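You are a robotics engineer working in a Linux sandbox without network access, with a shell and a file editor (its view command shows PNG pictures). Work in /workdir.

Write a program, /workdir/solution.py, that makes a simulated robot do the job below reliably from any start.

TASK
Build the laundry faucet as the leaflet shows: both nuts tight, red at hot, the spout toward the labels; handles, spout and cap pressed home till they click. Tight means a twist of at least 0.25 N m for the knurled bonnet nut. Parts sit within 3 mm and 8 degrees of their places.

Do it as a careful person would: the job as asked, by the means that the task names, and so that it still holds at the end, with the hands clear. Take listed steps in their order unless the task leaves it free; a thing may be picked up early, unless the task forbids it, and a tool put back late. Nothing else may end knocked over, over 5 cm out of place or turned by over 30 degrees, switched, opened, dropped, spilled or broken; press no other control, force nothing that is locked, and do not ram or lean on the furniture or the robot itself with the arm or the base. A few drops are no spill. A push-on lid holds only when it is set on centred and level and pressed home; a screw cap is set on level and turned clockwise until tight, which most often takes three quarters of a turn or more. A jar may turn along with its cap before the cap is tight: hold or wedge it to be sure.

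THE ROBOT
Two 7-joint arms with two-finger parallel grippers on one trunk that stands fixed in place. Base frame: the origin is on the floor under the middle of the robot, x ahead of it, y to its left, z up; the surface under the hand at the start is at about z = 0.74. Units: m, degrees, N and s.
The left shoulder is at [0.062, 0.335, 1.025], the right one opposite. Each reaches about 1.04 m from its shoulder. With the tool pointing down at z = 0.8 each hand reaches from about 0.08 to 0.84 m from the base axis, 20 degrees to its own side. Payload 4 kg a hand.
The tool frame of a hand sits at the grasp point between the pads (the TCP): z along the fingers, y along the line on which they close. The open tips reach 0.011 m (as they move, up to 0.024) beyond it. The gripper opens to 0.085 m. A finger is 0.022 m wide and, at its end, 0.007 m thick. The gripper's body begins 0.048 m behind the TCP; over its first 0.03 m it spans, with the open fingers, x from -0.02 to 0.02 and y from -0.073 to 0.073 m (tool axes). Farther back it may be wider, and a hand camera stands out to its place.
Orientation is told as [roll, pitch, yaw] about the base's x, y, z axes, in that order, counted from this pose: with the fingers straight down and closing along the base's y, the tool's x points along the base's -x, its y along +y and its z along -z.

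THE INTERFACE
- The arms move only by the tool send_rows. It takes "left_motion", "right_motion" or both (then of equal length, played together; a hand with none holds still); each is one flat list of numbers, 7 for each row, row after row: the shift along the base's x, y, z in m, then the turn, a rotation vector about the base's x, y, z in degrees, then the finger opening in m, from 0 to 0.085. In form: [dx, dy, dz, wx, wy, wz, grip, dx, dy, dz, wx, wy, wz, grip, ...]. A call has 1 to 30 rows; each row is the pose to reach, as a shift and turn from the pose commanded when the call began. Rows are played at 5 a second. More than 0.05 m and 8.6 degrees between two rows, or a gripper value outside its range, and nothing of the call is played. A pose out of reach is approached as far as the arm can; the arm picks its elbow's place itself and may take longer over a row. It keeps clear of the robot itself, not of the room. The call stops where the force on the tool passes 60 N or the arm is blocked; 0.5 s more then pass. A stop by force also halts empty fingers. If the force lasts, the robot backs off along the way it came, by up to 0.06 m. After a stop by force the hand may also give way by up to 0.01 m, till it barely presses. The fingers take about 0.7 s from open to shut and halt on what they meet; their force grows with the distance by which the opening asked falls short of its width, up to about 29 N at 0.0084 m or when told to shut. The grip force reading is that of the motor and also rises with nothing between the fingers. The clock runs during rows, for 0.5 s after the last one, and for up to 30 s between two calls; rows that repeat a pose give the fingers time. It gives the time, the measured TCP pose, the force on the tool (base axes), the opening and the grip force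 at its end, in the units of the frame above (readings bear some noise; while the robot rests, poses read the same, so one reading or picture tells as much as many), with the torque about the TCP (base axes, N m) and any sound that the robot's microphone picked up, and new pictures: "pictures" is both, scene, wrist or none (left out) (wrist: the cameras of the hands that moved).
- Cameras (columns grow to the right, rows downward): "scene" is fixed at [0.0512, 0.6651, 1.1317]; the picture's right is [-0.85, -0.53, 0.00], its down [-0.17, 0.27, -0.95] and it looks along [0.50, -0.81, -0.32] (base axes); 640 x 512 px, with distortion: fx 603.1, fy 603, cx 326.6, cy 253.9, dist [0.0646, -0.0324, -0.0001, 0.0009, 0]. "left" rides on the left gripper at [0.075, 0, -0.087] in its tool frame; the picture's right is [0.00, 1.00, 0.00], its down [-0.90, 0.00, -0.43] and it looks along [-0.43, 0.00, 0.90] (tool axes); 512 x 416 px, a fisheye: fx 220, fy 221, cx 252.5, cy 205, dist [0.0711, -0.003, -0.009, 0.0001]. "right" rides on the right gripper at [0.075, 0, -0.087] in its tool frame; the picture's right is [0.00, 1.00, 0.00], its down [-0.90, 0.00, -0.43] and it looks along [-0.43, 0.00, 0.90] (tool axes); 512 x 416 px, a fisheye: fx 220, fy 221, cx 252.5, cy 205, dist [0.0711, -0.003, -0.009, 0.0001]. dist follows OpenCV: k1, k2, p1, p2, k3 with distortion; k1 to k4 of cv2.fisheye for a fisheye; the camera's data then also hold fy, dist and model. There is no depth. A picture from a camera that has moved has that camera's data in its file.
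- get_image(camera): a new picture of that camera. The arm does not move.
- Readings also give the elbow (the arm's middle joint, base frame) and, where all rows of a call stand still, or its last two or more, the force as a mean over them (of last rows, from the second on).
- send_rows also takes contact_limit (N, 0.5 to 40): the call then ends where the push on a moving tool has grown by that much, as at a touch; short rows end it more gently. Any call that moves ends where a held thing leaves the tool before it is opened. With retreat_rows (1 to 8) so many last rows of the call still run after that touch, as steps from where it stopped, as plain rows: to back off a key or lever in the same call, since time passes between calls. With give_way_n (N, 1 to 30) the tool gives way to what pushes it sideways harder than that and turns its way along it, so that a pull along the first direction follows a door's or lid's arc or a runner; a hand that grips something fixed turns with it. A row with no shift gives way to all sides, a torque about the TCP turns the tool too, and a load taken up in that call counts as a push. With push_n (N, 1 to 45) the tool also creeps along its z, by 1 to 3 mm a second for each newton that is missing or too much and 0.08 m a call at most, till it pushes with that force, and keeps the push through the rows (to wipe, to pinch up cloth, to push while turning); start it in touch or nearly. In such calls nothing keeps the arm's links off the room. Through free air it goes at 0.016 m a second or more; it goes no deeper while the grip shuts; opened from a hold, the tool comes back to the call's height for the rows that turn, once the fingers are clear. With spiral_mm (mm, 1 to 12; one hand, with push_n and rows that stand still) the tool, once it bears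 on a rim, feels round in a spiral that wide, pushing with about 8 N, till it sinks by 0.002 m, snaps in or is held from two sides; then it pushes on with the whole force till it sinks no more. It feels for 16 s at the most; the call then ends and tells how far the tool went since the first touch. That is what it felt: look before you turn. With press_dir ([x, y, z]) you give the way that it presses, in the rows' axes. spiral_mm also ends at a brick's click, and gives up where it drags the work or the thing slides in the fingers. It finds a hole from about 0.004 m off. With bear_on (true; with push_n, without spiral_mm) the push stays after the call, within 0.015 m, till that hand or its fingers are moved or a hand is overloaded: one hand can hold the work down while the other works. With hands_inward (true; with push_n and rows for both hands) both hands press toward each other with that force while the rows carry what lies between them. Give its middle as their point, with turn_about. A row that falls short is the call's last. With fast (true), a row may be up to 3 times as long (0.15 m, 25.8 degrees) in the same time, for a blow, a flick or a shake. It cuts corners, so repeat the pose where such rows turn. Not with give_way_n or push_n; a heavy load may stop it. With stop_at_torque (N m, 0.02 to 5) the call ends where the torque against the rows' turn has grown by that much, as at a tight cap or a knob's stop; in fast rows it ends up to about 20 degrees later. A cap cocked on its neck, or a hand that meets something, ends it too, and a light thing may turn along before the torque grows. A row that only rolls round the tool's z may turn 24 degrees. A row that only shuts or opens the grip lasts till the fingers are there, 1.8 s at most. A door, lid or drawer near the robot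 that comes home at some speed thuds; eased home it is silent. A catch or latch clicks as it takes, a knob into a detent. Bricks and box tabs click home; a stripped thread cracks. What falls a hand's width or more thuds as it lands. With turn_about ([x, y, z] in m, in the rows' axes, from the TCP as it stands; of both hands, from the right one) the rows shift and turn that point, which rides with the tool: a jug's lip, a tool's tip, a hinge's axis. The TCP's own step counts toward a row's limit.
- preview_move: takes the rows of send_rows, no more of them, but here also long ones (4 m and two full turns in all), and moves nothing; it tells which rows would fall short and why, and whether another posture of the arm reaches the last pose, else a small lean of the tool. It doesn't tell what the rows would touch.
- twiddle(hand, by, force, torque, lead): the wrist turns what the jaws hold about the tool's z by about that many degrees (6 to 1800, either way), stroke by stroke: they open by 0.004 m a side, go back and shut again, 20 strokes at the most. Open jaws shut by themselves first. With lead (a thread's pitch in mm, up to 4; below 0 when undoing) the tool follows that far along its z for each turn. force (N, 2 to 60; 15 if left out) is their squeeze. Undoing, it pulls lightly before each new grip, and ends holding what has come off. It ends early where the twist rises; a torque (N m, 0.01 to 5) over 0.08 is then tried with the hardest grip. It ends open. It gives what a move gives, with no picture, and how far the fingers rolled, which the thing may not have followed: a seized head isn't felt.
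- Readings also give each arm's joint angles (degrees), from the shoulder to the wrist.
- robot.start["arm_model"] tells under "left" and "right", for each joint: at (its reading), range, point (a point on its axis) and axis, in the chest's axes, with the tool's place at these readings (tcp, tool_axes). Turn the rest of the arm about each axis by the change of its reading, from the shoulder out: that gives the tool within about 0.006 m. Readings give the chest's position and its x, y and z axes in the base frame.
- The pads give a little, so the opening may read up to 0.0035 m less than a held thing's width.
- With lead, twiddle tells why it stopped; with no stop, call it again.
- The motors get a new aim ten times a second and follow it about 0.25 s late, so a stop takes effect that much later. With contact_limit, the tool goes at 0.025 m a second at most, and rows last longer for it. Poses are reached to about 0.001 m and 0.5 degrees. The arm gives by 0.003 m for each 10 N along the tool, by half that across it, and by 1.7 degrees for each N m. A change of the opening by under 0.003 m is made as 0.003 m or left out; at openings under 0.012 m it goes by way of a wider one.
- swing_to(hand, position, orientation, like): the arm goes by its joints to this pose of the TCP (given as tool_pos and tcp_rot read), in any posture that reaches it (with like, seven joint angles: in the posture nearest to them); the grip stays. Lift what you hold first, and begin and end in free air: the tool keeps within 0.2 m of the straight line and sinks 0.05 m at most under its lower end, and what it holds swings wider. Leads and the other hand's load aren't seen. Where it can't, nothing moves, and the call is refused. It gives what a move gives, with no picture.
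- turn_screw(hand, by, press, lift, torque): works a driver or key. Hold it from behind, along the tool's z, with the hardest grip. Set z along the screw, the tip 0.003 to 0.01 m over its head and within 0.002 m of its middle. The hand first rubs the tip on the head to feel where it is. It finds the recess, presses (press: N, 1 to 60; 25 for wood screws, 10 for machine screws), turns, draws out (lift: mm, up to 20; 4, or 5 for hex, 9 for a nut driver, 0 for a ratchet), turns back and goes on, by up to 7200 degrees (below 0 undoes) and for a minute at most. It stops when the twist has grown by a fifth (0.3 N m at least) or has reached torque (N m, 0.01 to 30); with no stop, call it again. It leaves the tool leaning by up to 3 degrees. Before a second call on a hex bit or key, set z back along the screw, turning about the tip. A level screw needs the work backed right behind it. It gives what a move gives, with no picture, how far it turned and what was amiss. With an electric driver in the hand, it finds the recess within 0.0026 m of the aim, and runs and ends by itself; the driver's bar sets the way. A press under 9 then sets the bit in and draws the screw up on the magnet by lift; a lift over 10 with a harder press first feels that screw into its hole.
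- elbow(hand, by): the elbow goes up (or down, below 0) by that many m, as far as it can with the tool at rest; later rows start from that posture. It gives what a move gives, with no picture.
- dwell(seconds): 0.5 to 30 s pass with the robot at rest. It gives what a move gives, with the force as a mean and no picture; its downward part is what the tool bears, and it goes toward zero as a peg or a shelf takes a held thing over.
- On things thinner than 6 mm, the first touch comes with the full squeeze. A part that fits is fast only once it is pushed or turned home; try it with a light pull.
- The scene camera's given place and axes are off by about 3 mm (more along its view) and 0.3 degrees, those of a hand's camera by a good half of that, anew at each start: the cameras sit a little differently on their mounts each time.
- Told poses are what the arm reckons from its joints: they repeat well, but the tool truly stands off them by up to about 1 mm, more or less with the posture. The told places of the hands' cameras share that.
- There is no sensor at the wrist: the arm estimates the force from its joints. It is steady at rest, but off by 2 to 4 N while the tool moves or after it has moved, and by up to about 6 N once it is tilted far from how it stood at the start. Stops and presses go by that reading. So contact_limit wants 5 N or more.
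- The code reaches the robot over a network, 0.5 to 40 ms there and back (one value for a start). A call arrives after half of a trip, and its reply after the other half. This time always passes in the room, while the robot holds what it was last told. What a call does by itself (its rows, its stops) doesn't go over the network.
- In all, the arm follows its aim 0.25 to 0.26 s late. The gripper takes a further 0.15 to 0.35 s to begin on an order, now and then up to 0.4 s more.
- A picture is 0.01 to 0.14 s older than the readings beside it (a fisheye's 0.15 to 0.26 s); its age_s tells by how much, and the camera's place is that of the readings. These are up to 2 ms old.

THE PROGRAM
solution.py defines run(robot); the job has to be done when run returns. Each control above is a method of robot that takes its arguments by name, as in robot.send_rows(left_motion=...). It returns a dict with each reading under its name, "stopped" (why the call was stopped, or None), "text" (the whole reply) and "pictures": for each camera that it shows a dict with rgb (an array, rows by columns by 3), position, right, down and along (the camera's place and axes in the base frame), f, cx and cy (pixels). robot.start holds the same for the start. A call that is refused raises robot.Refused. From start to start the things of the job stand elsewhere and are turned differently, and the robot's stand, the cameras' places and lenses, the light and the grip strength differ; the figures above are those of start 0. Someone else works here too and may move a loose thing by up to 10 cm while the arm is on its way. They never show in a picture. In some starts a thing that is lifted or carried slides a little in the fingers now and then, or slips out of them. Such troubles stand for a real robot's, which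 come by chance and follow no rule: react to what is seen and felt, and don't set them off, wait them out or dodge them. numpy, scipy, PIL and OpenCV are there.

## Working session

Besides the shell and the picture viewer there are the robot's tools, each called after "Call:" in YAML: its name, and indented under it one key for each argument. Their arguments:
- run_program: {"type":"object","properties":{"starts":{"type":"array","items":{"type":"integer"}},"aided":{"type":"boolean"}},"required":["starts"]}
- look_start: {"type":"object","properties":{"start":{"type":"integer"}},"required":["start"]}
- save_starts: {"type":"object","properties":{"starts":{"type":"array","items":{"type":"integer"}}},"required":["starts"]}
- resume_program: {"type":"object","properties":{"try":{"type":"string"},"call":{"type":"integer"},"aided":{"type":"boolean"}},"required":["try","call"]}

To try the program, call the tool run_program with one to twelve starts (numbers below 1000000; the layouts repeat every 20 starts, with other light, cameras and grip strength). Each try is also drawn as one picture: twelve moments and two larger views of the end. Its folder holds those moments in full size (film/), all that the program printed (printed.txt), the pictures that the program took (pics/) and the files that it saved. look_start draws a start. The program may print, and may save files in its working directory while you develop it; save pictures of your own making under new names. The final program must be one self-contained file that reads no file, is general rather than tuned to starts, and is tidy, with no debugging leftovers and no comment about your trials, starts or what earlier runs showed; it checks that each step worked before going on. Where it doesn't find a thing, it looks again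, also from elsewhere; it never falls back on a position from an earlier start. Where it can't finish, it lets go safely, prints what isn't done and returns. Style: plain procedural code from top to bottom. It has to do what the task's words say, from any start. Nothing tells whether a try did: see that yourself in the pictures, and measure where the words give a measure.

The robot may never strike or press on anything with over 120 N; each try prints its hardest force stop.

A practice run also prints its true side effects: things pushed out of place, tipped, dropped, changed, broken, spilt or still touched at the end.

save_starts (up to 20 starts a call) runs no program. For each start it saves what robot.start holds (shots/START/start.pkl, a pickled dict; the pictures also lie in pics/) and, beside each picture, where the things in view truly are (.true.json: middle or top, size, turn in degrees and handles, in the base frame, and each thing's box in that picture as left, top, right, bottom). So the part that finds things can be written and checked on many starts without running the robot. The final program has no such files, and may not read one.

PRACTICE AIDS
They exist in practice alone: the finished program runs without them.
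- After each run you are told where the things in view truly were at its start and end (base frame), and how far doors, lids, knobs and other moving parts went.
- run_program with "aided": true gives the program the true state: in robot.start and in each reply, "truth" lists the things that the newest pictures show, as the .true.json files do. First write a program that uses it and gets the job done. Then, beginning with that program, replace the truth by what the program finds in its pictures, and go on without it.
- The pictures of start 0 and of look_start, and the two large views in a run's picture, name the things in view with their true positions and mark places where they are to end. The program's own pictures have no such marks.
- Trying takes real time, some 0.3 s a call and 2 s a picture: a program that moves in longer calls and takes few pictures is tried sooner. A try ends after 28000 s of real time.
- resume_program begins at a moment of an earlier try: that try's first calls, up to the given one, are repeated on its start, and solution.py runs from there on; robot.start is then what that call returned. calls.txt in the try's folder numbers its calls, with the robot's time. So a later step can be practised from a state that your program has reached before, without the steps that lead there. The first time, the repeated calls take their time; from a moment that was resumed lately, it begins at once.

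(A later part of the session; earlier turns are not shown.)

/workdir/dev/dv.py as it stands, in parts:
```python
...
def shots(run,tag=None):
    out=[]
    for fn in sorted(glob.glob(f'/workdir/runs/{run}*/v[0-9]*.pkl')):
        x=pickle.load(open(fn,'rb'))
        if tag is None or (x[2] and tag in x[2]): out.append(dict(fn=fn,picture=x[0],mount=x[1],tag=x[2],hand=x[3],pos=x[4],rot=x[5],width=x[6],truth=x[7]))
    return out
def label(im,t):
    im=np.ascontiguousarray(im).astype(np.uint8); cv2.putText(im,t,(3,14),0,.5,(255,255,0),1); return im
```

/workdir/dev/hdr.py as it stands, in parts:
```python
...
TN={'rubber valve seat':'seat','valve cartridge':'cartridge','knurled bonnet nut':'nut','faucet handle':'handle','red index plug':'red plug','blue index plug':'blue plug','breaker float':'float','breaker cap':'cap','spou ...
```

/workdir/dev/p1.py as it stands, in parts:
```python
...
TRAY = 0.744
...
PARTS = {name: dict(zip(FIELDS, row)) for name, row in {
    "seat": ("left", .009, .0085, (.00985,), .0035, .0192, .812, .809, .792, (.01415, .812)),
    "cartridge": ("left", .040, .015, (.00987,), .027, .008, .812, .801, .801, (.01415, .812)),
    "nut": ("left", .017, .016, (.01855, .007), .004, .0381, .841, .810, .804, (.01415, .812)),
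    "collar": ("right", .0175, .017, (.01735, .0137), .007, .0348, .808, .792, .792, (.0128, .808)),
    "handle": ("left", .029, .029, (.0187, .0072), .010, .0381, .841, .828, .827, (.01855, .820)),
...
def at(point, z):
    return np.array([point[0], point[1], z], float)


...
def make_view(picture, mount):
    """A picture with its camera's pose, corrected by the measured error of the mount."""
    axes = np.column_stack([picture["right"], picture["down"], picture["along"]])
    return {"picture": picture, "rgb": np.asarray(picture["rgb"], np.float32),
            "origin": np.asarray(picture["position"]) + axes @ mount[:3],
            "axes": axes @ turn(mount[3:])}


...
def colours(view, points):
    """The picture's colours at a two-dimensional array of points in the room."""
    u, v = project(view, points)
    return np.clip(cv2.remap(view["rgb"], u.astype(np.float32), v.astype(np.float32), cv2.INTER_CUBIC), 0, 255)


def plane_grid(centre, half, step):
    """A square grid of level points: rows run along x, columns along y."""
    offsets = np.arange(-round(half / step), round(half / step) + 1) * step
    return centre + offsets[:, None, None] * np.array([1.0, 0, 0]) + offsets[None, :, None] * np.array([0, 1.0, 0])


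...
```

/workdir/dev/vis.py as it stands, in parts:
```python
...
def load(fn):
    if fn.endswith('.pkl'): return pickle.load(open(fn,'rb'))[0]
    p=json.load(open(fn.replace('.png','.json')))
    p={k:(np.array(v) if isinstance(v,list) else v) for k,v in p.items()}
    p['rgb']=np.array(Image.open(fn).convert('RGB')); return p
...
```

```bash
cd /workdir; cat dev/try3.py; echo -----; cat dev/try4.py; echo ----; cat dev/hdr.py; echo ----; cat /tmp/z.py; echo ----; cat dev/dv.py; ls runs/008_start21 | head -50
```

```text
def truth(name):
    r=world['robot'].get_image(camera='scene')
    for t in r['truth']:
        if t['name']==name: print('TRUTH',t['name'],t['centre'],t['tilt'],t['yaw'],t['foot_top_z'])
def calibrate(hand):
    s=SIDE[hand]; P=[]; body=world['body']
    for yaw,z in [(90,0.93),(30,0.845),(120,0.845),(210,0.845)]:
        move(hand,camera_over(body_point(body,0,-0.02,0),z,s*yaw),s*yaw,rest=2); v=look(hand); P.append(v['picture'])
        if len(P)==1: body=find_body(v)
    world[hand]['mount'],world['body'],ok=fit_mount(P,body)
    move(hand,at(body,0.93),s*90)
K={'seat':(.0098,.009,.0085,.0035,.0185),'cartridge':(.0098,.04,.015,.027,0),'nut':(.0186,.017,.016,.004,0),'handle':(.0186,.029,.029,.010,0),
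   'plug':(.0094,.016,.015,.0095,0),'collar':(.0173,.018,.017,.007,0),'float':(.0069,.023,.022,.015,0),'cap':(.0151,.032,.026,.010,0)}
def pick(hand,kind,c,yaw):
    r,H,zr,tip,g=K[kind]; world['tag']=kind+' over'; print('PICK',kind)
    for attempt in range(3):
        zl=0.82 if hand=='left' else 0.855
        move(hand,camera_over(c,max(0.89,world[hand]['position'][2]),yaw),yaw,2*r+0.02)
        move(hand,camera_over(c,zl,yaw),rest=2)
        c,rr,sh=fit_ring(look(hand),at(c,TRAY+zr),r,.02); print(' ring',c,rr,sh)
        move(hand,at(c,zl)); z=TRAY+tip+tip_length(2*r)
        move(hand,at(c,z),step=0.02); settle(hand,at(c,z))
        set_grip(hand,g); print(' grip',reading(hand,'width'),reading(hand,'grasp_force'))
        off=c-reading(hand,'tool_pos'); off[2]=TRAY-reading(hand,'tool_pos')[2]
        world['tag']=kind+' grasped'; look(hand)
        rep=move(hand,at(c,0.885),step=0.03)
        if not rep['stopped']: break
    off=tool_axes(yaw).T@off; off[1]=0; print(' off',off)
    return off
def aim(hand,along,z,r,yaw,zl,tag):
    body=world['body']; c=body_point(body,along,0,z); world['tag']=tag
    rise(hand,zl+0.02)
    move(hand,camera_over(c,max(zl+0.02,world[hand]['position'][2]),yaw),yaw); move(hand,camera_over(c,zl,yaw),rest=2)
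    v=look(hand); body,sh=fit_body(v,body); world['body']=body; c0=body_point(body,along,0,z)
    c,rr,s2=fit_ring(v,c0,r,.002); print(' aim',tag,body,sh,(c-c0)*1e3,rr,s2)
    return c if s2>0.6 else c0
def put(hand,off,c,z0,z1,**kw):
    o=tool_axes(world[hand]['yaw'])@off
    move(hand,at(c-o,world[hand]['position'][2]))
    move(hand,at(c,z0+0.006)-o,step=0.015); settle(hand,c-o)
    rep=move(hand,at(world[hand]['position'],z1-o[2]),step=0.002,contact_limit=6,free=False,rest=1)
    print(' FOOT',reading(hand,'tool_pos')[2]+o[2]); return rep
def push(hand,off,n,rows=8,**kw):
    move(hand,world[hand]['position'],rest=rows,push_n=n,**kw); print(' FOOT after push',n,reading(hand,'tool_pos')[2]+(tool_axes(0)@off)[2])
def leave(hand,w,z):
    set_grip(hand,w); rise(hand,z,step=0.03)

def run(robot):
    world.update(robot=robot,reply=robot.start)
    np.set_printoptions(suppress=True,linewidth=200)
    for h in SIDE:
        world[h]=dict(position=reading(h,'tool_pos'),axes=measured_axes(h),yaw=0.,lean=0.,grip=.085,samples=0,free=True,mount=np.zeros(6))
    L,R='left','right'; V=VALVE_SPACING
    go_home(L); go_home(R)
    T={}
    for t in robot.start['truth']+robot.get_image(camera='right')['truth']+robot.get_image(camera='scene')['truth']: T[t['name']]=t
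    tb=T['faucet body']; ts=T['swing spout']
    world['body']=np.array(tb['centre'][:2]+[tb['yaw']])
    calibrate(R); by=world['body'][2]
    yaw=-140+wrap(by+140,180)
    off=pick(R,'collar',T['spout collar']['centre'],-90); c=aim(R,0,CENTRE_TOP,.0128,yaw,0.89,'collar aim')
    put(R,off,c,CENTRE_TOP,0.78); leave(R,.045,0.9); truth('spout collar')
    world['tag']='spout over'; hub=at(ts['handles'][0],.828); gy=wrap(ts['yaw']+90)-90
    if abs(wrap(yaw-by))>90: gy-=180
    move(R,camera_over(hub,0.92,gy),gy,0.045); move(R,camera_over(hub,0.865,gy),rest=2)
    hub,rr,sh=fit_ring(look(R),hub,.0072,.01); print(hub,rr,sh)
    p=at(hub,TRAY+0.0695+0.024); move(R,at(p,0.865)); move(R,p,step=0.02); settle(R,p); world['tag']='spout pre'; look(R)
    set_grip(R,0); world['tag']='spout grasped'; look(R)
    off=tool_axes(gy).T@(at(hub,TRAY)-reading(R,'tool_pos')); off[1]=0
    rep=move(R,at(p,0.97),step=0.02,rest=2); world['tag']='spout lifted'; v=look(R); truth('swing spout')
    c=aim(R,0,CENTRE_TOP,.0095,yaw,0.97,'spout aim'); truth('swing spout')
    put(R,off,c,CENTRE_TOP,0.78); truth('swing spout'); push(R,off,8,3,spiral_mm=3); truth('swing spout'); push(R,off,18); truth('swing spout'); leave(R,.035,0.92); truth('swing spout')
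    set_grip(R,0.012); world['tag']='spout top'; move(R,camera_over(c,0.92,yaw),rest=2); print(c,fit_ring(look(R),at(c,0.876),.0072,.005))
    move(R,at(c,0.92)); move(R,at(c,0.89),step=0.003,contact_limit=6,free=False); o=np.array([0,0,.024+.084]); push(R,o,15); push(R,o,25);push(R,o,35); rise(R,0.94); truth('swing spout')
    off=pick(R,'float',T['breaker float']['centre'],-90); c=aim(R,0,0.876,.0072,yaw,0.93,'float aim')
    put(R,off,c,0.876,0.862); leave(R,.03,0.94); truth('breaker float')
    off=pick(R,'cap',T['breaker cap']['centre'],-90); c=aim(R,0,0.876,.0072,yaw,0.935,'cap aim')
    put(R,off,c,0.882,0.85); truth('breaker cap'); push(R,off,12); push(R,off,20); push(R,off,30); leave(R,.045,0.96); truth('breaker cap')
    world['tag']='end'; move(R,camera_over(c,0.94,yaw),rest=2); look(R)
    move(R,np.array([0.40,-0.34,1.0]),-90)
-----

def run(robot):
    world.update(robot=robot,reply=robot.start)
    np.set_printoptions(suppress=True,linewidth=200)
    for h in SIDE:
        world[h]=dict(position=reading(h,'tool_pos'),axes=measured_axes(h),yaw=0.,lean=0.,grip=.085,samples=0,free=True,mount=np.zeros(6))
    go_home('left'); go_home('right')
    for h,s in SIDE.items():
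        T=[]
        for tag,p,z in (('wide body',[.5,0.0],1.0),('wide tray',[.52,.3*s],1.0),('mid tray',[.52,.3*s],0.93)):
            world['tag']=tag; move(h,camera_over(p,z,90*s),90*s,rest=2); look(h)
            tr=robot.get_image(camera=h)['truth']; pickle.dump(tr,open('t%03d.pkl'%world['shots'],'wb'))
        seen=set()
        for t in sorted(tr,key=lambda t:t['centre'][0]):
            if t['centre'][1]*s<0.1 or 'tray' in t['name'] or 'body' in t['name'] or t['name'] in seen: continue
            seen.add(t['name']); c=t.get('handles',[t['centre']])[0]
            world['tag']='close '+t['name']; move(h,camera_over(c,0.82 if s>0 else 0.865,90*s),grip=0.055,rest=2); look(h)
            pickle.dump(tr,open('t%03d.pkl'%world['shots'],'wb'))
        move(h,at(world[h]['position'],1.0)); move(h,np.array([.4,.34*s,1.03]))
----
import sys,time; sys.path.insert(0,'/workdir/dev')
from dv import *
def note(*a): 
    if globals().get('V'): print(*a)
exec(open('/workdir/dev/p1.py').read()); exec(open('/workdir/dev/p2.py').read())
TN={'rubber valve seat':'seat','valve cartridge':'cartridge','knurled bonnet nut':'nut','faucet handle':'handle','red index plug':'red plug','blue index plug':'blue plug','breaker float':'float','breaker cap':'cap','spout collar':'collar','swing spout':'spout'}
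----
exec(open('/workdir/dev/hdr.py').read())
from collections import Counter
C=Counter(); TB=[]; t0=time.time(); n=0
for st in (21,23,24,25,26,28,29,30,31,33,36,39):
  S=shots(f'008_start{st}')
  allt={}
  for s in S:
    for t in pickle.load(open(s['fn'].replace('/v0','/t0'),'rb')): allt[(t['name'],round(t['centre'][1],2))]=t
  tb=[t for t in allt.values() if t['name']=='faucet body'][0]
  world.update(body=np.array(tb['centre'][:2]+[tb['yaw']]),tops=dict(hot=.812,middle=.808,cold=.812),done=[])
  tr=[(TN[t['name']],at(t.get('handles',[t['centre']])[0],TRAY),t) for t in allt.values() if t['name'] in TN]
  for s in S:
    v=make_view(s['picture'],np.zeros(6))
    if s['tag']=='wide body':
        b=find_body(v); C['body',b is not None]+=1; continue
    F=spot_parts(v); n+=1
    for nm,c,t in tr:
        cc=c+UP*PARTS[nm]['level']; u=project(v,cc); off=gap(c,v['origin'])/(v['origin'][2]-cc[2])
        if u[1]<25 or off>0.6 or u[1]>250: continue
        ok=any(f[0]==nm and gap(f[1],c)<.01 for f in F); C[nm,'hit' if ok else 'MISS']+=1
        if not ok: print('miss',st,s['tag'],nm,round(off,2))
        if nm=='spout':
            f=[f for f in F if f[0]==nm and gap(f[1],c)<.01]
            if f:
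                a,cl=tube_direction(v,f[0][1]+UP*.084,np.arange(0,360,2)); a2,cl2=tube_direction(v,f[0][1]+UP*.084,a+np.arange(-3,3,.25)); TB.append((s['tag'][:11],round(wrap(a2-t['yaw']+90),1),round(cl,2)))
    for f in F:
        if not any(f[0]==nm and gap(f[1],c)<.01 for nm,c,t in tr):
            near=min(tr,key=lambda x:gap(x[1],f[1])); C['FALSE',f[0],near[0] if gap(near[1],f[1])<.04 else 'none']+=1
            if gap(near[1],f[1])>=.04: print('false',st,s['tag'],f)
    if 'close' in s['tag']:
        for f in F:
            if gap(f[1],v['origin'])<.012:
                m=measure_part(v,f[0],f[1],.004); C['measure',f[0],TN[s['tag'][6:]],m is not None]+=1
for k in sorted(C,key=str): print(k,C[k])
print(TB); print((time.time()-t0)/n)
----
import sys,glob,pickle
sys.path.insert(0,'/workdir')
import numpy as np, cv2, vis
np.set_printoptions(precision=2,suppress=True,linewidth=200)
def shots(run,tag=None):
    out=[]
    for fn in sorted(glob.glob(f'/workdir/runs/{run}*/v[0-9]*.pkl')):
        x=pickle.load(open(fn,'rb'))
        if tag is None or (x[2] and tag in x[2]): out.append(dict(fn=fn,picture=x[0],mount=x[1],tag=x[2],hand=x[3],pos=x[4],rot=x[5],width=x[6],truth=x[7]))
    return out
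def label(im,t):
    im=np.ascontiguousarray(im).astype(np.uint8); cv2.putText(im,t,(3,14),0,.5,(255,255,0),1); return im
calls.txt
film
film.png
pics
printed.txt
solution.py
t001.pkl
t002.pkl
t003.pkl
t004.pkl
t005.pkl
t006.pkl
t007.pkl
t008.pkl
t009.pkl
t010.pkl
t011.pkl
t012.pkl
t013.pkl
t014.pkl
t015.pkl
t016.pkl
v001.pkl
v002.pkl
v003.pkl
v004.pkl
v005.pkl
v006.pkl
v007.pkl
v008.pkl
v009.pkl
v010.pkl
v011.pkl
v012.pkl
v013.pkl
v014.pkl
v015.pkl
v016.pkl
```

View /workdir/start0/pics/000_scene.png

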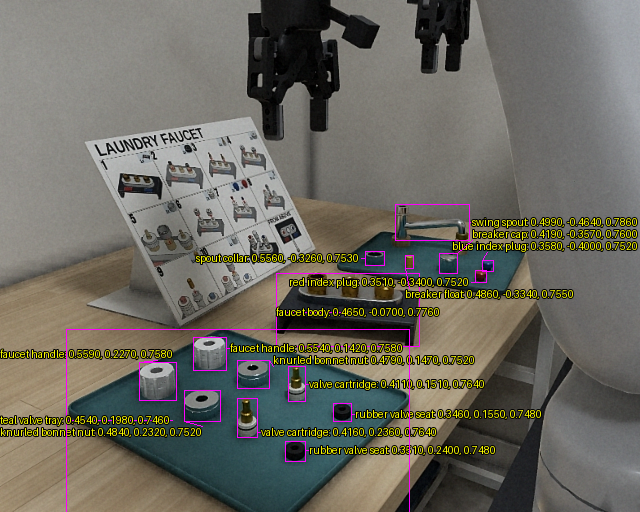

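```bash
cd /workdir; cat > /tmp/m.py <<'E'
exec(open('/workdir/dev/hdr.py').read())
rows={}
for st in (21,23,24,25,26,28,29,30,31,33,36,39):
  for s in shots(f'008_start{st}','close'):
    nm=TN[s['tag'][6:]]; v=make_view(s['picture'],np.zeros(6))
    c=at(v['origin'],TRAY+PARTS[nm]['level'])
    im=colours(v,plane_grid(c,.026,.0005))
    rows.setdefault(nm,[]).append(im)
out=np.vstack([np.hstack(r[:12]) for k,r in rows.items() if len(r)==12])
print([(k,len(r)) for k,r in rows.items()])
cv2.imwrite('/tmp/o.png',out[...,::-1])
E
python3 /tmp/m.py
```

```text
[('seat', 12), ('cartridge', 12), ('nut', 12), ('handle', 12), ('blue plug', 12), ('red plug', 12), ('cap', 12), ('spout', 12), ('float', 12), ('collar', 12)][ WARN:0@0.470] global loadsave.cpp:1063 imwrite_ Unsupported depth image for selected encoder is fallbacked to CV_8U.
```

View /tmp/o.png

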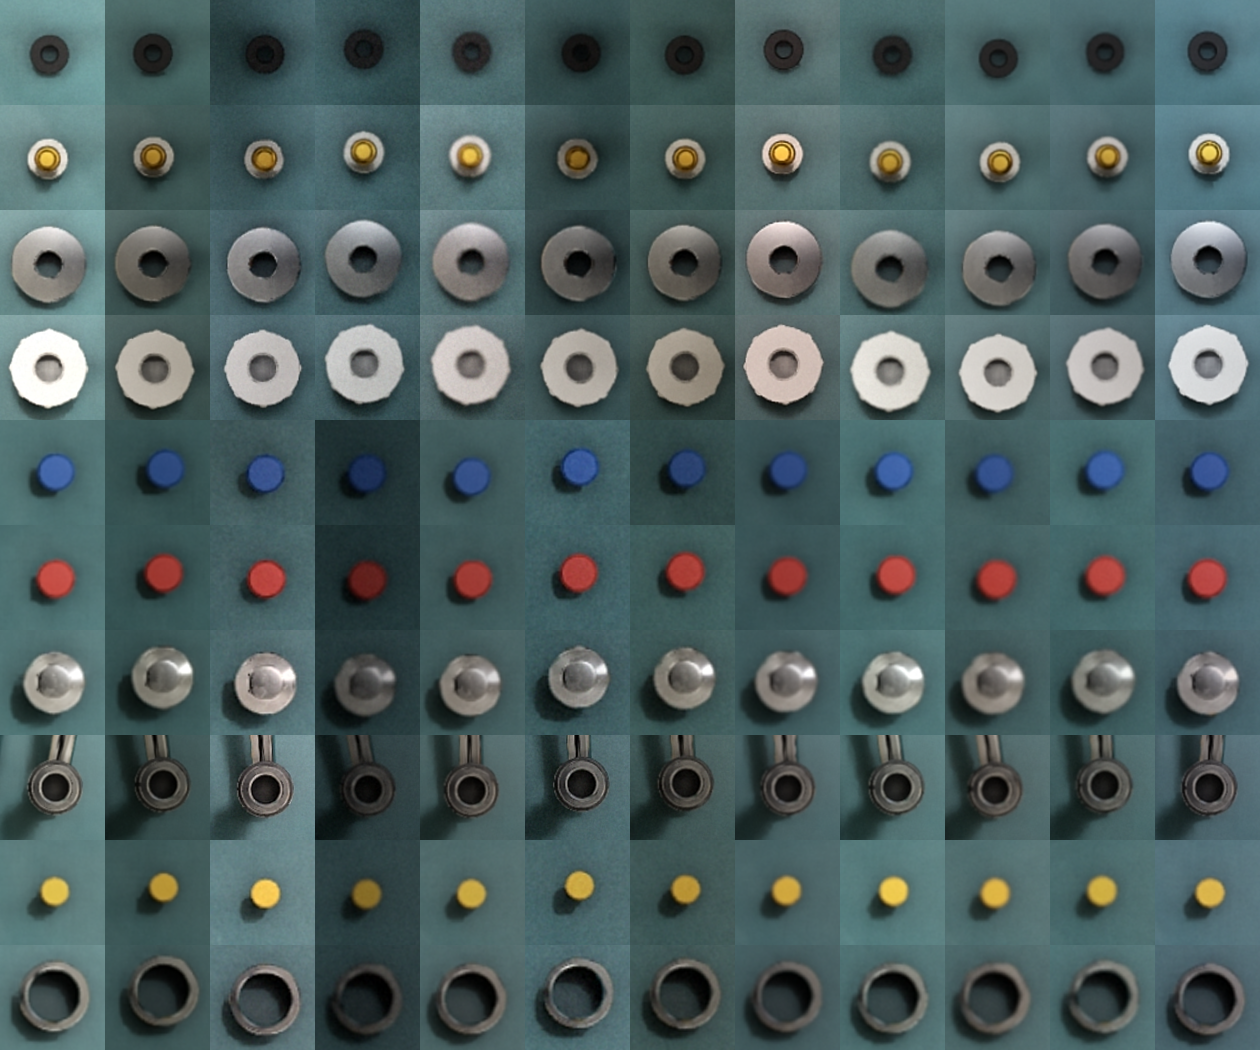

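```bash
cd /workdir; cat > /tmp/m.py <<'E'
exec(open('/workdir/dev/hdr.py').read())
ims=[]
seen=set()
for run in ('004','005','006','007_start0'):
  try: S=shots(run)
  except Exception as e: print(run,e); continue
  print(run,[s['tag'] for s in S])
  for s in S:
    t=s['tag'] or ''
    if ('grasped' in t or 'aim' in t) and t not in seen:
        seen.add(t); ims.append(label(s['picture']['rgb'][150:416,130:380],t))
while len(ims)%5: ims.append(ims[0]*0)
cv2.imwrite('/tmp/o.png',np.vstack([np.hstack(ims[i:i+5]) for i in range(0,len(ims),5)])[...,::-1])
E
python3 /tmp/m.py
```

```text
004 []
005 ['calibrate', 'calibrate', 'calibrate', 'calibrate', 'survey', 'calibrate', 'calibrate', 'calibrate', 'calibrate', 'survey', 'seat over', 'seat grasped', 'seat aim', 'seat over', 'seat grasped', 'seat aim', 'cartridge over', 'cartridge grasped', 'cartridge aim', 'cartridge over', 'cartridge grasped', 'cartridge aim', 'nut over', 'nut grasped', 'nut aim', 'nut over', 'nut grasped', 'nut aim']
006 ['collar over', 'collar grasped', 'collar aim', 'handle over', 'handle grasped', 'handle aim', 'handle over', 'handle grasped', 'handle aim', 'plug over', 'plug grasped', 'plug aim', 'plug over', 'plug grasped', 'plug aim', 'spout over', 'spout pre', 'spout grasped', 'spout lifted', 'spout aim', 'spout top', 'float over', 'float grasped', 'float aim', 'cap over', 'cap grasped', 'cap aim', 'end']
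007_start0 [None, None, None, None, 'collar over', 'collar grasped', 'collar aim', 'spout over', 'spout pre', 'spout grasped', 'spout lifted', 'spout aim', 'spout top', 'float over', 'float grasped', 'float aim', 'cap over', 'cap grasped', 'cap aim', 'end']
```

View /tmp/o.png

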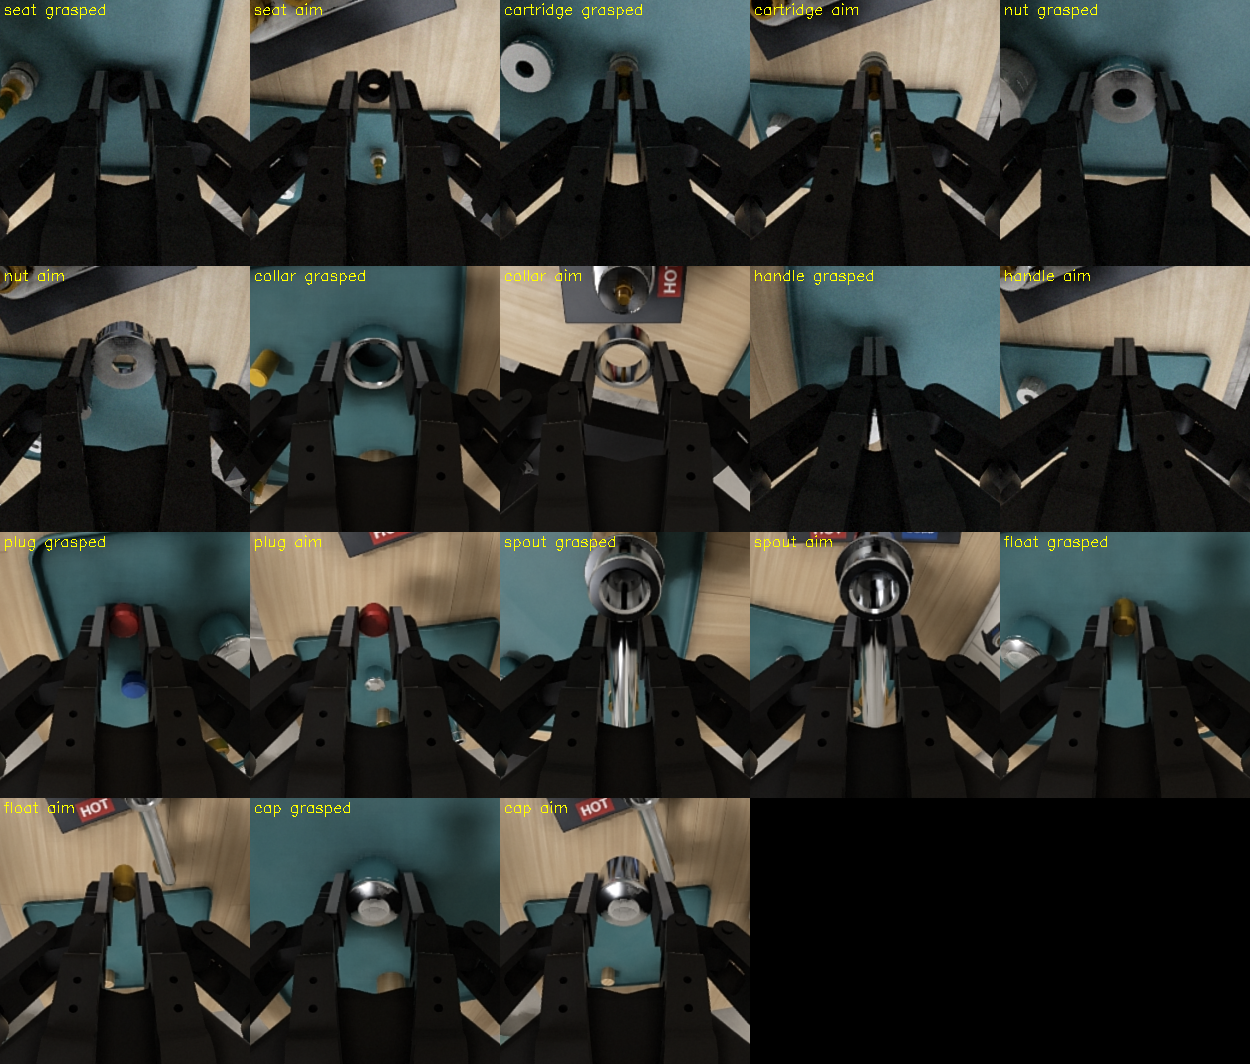

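```bash
cd /workdir; grep -n -i -E "twid|roll|PICK|grip|FOOT|heard" runs/005_start0/printed.txt | cut -c1-420 | head -60; cat runs/005_start0/calls.txt | grep -n -i twid
```

```text
18:PICK seat
28: grip 0.0192 2.7
38: FOOT 0.8087
43:PICK seat
50: grip 0.0192 2.6
61: FOOT 0.8089
66:PICK cartridge
76: grip 0.008 28.8
86: FOOT 0.8009999999999999
88: FOOT after push 10 0.8009
93:PICK cartridge
101: grip 0.008 28.6
114: FOOT 0.8007
116: FOOT after push 10 0.8006
121:PICK nut
128: grip 0.0381 28.8
142: FOOT 0.8099000000000001
145:   t216.8 l [416.1 -87.5 835. ] e [-0.5  0.8 23. ] [0.0, -0.5, -59.8] F [1.3, 1.8, 0.5] w 0.0571  fingers rolled: 870.0 strokes: 6
156:fingers rolled: 870.0
161:   t286.8 l [415.5 -88.1 834.7] e [-1.1  0.2 22.7] [-0.8, 0.0, 43.9] F [2.1, 1.2, 1.0] w 0.0576  fingers rolled: 660.0 strokes: 6
172:fingers rolled: 660.0
177:   t299.4 l [415.6 -88.5 835. ] e [-1.  -0.2 23. ] [-0.5, 0.0, 39.3] F [0.6, 1.2, -0.4] w 0.0556  fingers rolled: 1.0 strokes: 2 stopped: the twist at the wrist rose to the torque asked for
186:fingers rolled: 1.0
194:PICK nut
204: grip 0.0381 28.7
218: FOOT 0.8099999999999999
221:   t388.4 l [512.  -53.1 834.2] e [ 0.2  0.  22.2] [0.2, -0.5, -50.1] F [0.4, 3.4, 0.0] w 0.0571  fingers rolled: 860.0 strokes: 6
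232:fingers rolled: 860.0
237:   t456.4 l [511.6 -53.3 833.8] e [-0.2 -0.2 21.8] [-0.8, -0.1, 101.6] F [0.9, 1.6, 1.1] w 0.0571  fingers rolled: 611.0 strokes: 6 stopped: the twist at the wrist rose to the torque asked for
246:fingers rolled: 611.0
131:131 216.8 s twiddle
134:134 286.8 s twiddle
137:137 299.4 s twiddle
165:165 388.4 s twiddle
168:168 456.4 s twiddle
```

```bash
cd /workdir; grep -h -E "heard|left the tool" runs/00[4-7]*/printed.txt | cut -c1-520 | head -30; python3 - <<'E'
import json,glob,numpy as np
for d in sorted(glob.glob('/workdir/shots/*'))[:40]:
    T={}
    for f in glob.glob(d+'/**/*.true.json',recursive=True):
        j=json.load(open(f)); j=j if isinstance(j,list) else j.get('things',j)
        for t in j: T[t['name']]=t
    if d.endswith('/0'): print({k:v for k,v in T.items() if 'leaf' in k or 'tray' in k or 'tape' in k}, list(T))
E
```

```text
stopped stopped in row 5 (left hand): the held thing left the tool; the commanded pose i
   t543.0 l [511.9 -56.7 841.5] e [ -0.1  -2.8 -19.2] [-0.2, 0.2, 90.1] F [-5.3, 4.0, 21.4] w 0.0376 {'push_n': 30} heard: snap
   t667.1 r [464.  -68.9 940.8] e [-0.4  0.2  0.8] [0.1, 0.2, -90.3] F [-0.1, -0.1, 0.0] w 0.0296  heard: thud
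   t92.1 r [466.5 -69.2 886.6] e [ 0.  -0.8 -0.5] [-0.1, 0.2, -159.8] F [-2.7, -5.1, 15.0] w 0.024 {'push_n': 18} heard: snap
   t159.1 r [465.  -69.4 892.2] e [ 0.8  0.1 -4.1] [0.2, 0.2, -159.6] F [-3.1, -4.1, 19.5] w 0.0304 {'push_n': 20} heard: snap
   t157.5 r [581.7  63.7 900.8] e [  1.4   9.2 -13.2] [-0.8, 0.6, 177.4] F [4.8, 12.9, 29.0] w 0.0304 {'push_n': 30} heard: snap
   t160.6 r [578.7  50.3 948.4] e [ -2.6  -5.6 -11.6] [0.9, -0.6, 176.9] F [-2.5, 1.6, -1.6] w 0.0455  heard: thud
   t102.2 r [594.    0.  910.8] e [ 1.  -3.4 -9.2] [0.0, -0.3, -91.7] F [-0.9, 0.4, 1.7] w 0.0329  stopped in row 2 (right hand): the held thing left the tool; the commanded pose is now the measured one
   t115.7 r [594.4   6.6 897.9] e [ 0.6 -0.6 -2.7] [0.5, -0.1, -91.6] F [-4.7, -4.5, 31.4] w 0.0228 {'push_n': 35} heard: snap
   t116.6 r [591.5   5.3 915.4] e [ -2.9  -1.3 -24.6] [-1.5, -0.1, -91.6] F [-0.3, -0.1, 2.2] w 0.0089  stopped in row 1 (right hand): the held thing left the tool; the commanded pose is now the measured one
   t166.1 r [592.9   5.6 895.4] e [ 0.1 -0.2 -0.8] [0.0, 0.0, -91.6] F [-4.5, -3.7, 19.4] w 0.0307 {'push_n': 20} heard: snap
   t90.2 r [567.6 -27.6 886.7] e [ 0.2  0.2 -1.1] [0.1, 0.1, -154.5] F [-6.8, -3.2, 16.5] w 0.024 {'push_n': 18} heard: snap
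   t93.5 r [568.7 -28.  892.8] e [  1.1  -0.4 -27.2] [-0.2, -0.1, -154.4] F [-0.2, -1.2, -0.3] w 0.0348  stopped in row 2 (right hand): the held thing left the tool; the commanded pose is now the measured one
   t96.2 r [497.8 -61.4 919.7] e [-0.4 -0.  -0.3] [0.3, -0.1, -154.4] F [0.1, 0.0, -0.5] w 0.024  heard: pop
{'teal valve tray': {'name': 'teal valve tray', 'centre': [0.454, 0.198, 0.746], 'size': [0.25, 0.31, 0.012], 'yaw': -93.0, 'tilt': 0, 'foot_top_z': [0.74, 0.752], 'box': [245, 54, 401, 227]}} ['faucet body', 'rubber valve seat', 'valve cartridge', 'red index plug', 'blue index plug', 'spout collar', 'breaker float', 'knurled bonnet nut', 'faucet handle', 'swing spout', 'breaker cap', 'teal valve tray']
```

```bash
cd /workdir; sed -n 143,160p runs/005_start0/printed.txt | cut -c1-400; sed -n 176,190p runs/005_start0/printed.txt | cut -c1-400; df -h /workdir /tmp | cat; du -sh runs; grep -n -i "twiddle" -A6 dev/try2.py | head -30
```

```text
TRUTH knurled bonnet nut [0.417, -0.088, 0.818] 0 -93.0 [0.81, 0.827]
TRUTH knurled bonnet nut [0.479, 0.147, 0.752] 0 -93.0 [0.744, 0.761]
   t216.8 l [416.1 -87.5 835. ] e [-0.5  0.8 23. ] [0.0, -0.5, -59.8] F [1.3, 1.8, 0.5] w 0.0571  fingers rolled: 870.0 strokes: 6
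ot: [0.0, -0.2, -90.1]
right_ft_force: [1.6, 0.3, 0.0]
right_mean force: [1.47, 0.25, 0.06]
right_moment: [-0.15, 0.27, 0.12]
right_width: 0.0852
right_grasp_force: 0.0
right_joint angles: [-1.5, 7.6, 0.3, 107.3, 0.1, 65.1, 91.7]
right_elbow: [0.1149, -0.3369, 1.4422]
chest position: [0.0, 0.0, 1.0249]
chest axes: [[1.0, 0.0, 0.0], [0.0, 1.0, 0.0], [0.0, 0.0, 1.0]]
fingers rolled: 870.0
strokes: 6
TRUTH knurled bonnet nut [0.417, -0.088, 0.815] 0 117.0 [0.806, 0.823]
TRUTH knurled bonnet nut [0.479, 0.147, 0.752] 0 -93.0 [0.744, 0.761]
TRUTH faucet body [0.464, -0.07, 0.776] 0 20.0 [0.74, 0.812]
TRUTH faucet body [0.464, -0.07, 0.776] 0 20.0 [0.74, 0.812]
   t299.4 l [415.6 -88.5 835. ] e [-1.  -0.2 23. ] [-0.5, 0.0, 39.3] F [0.6, 1.2, -0.4] w 0.0556  fingers rolled: 1.0 strokes: 2 stopped: the twist at the wrist rose to the torque asked for
_mean force: [-0.08, 0.1, 2.29]
right_moment: [-0.11, -0.01, 0.15]
right_width: 0.0852
right_grasp_force: 0.0
right_joint angles: [-1.5, 7.6, 0.3, 107.3, 0.1, 65.1, 91.7]
right_elbow: [0.1149, -0.3369, 1.4422]
chest position: [0.0, 0.0, 1.0249]
chest axes: [[1.0, 0.0, 0.0], [0.0, 1.0, 0.0], [0.0, 0.0, 1.0]]
fingers rolled: 1.0
strokes: 2
stopped: the twist at the wrist rose to the torque asked for
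TRUTH knurled bonnet nut [0.417, -0.088, 0.812] 0 -123.0 [0.804, 0.821]
TRUTH knurled bonnet nut [0.479, 0.147, 0.752] 0 -93.0 [0.744, 0.761]
Filesystem      Size  Used Avail Use% Mounted on
/dev/vda        252G  2.0G   80G   3% /
/dev/vda        252G  2.0G   80G   3% /
526M	runs
```

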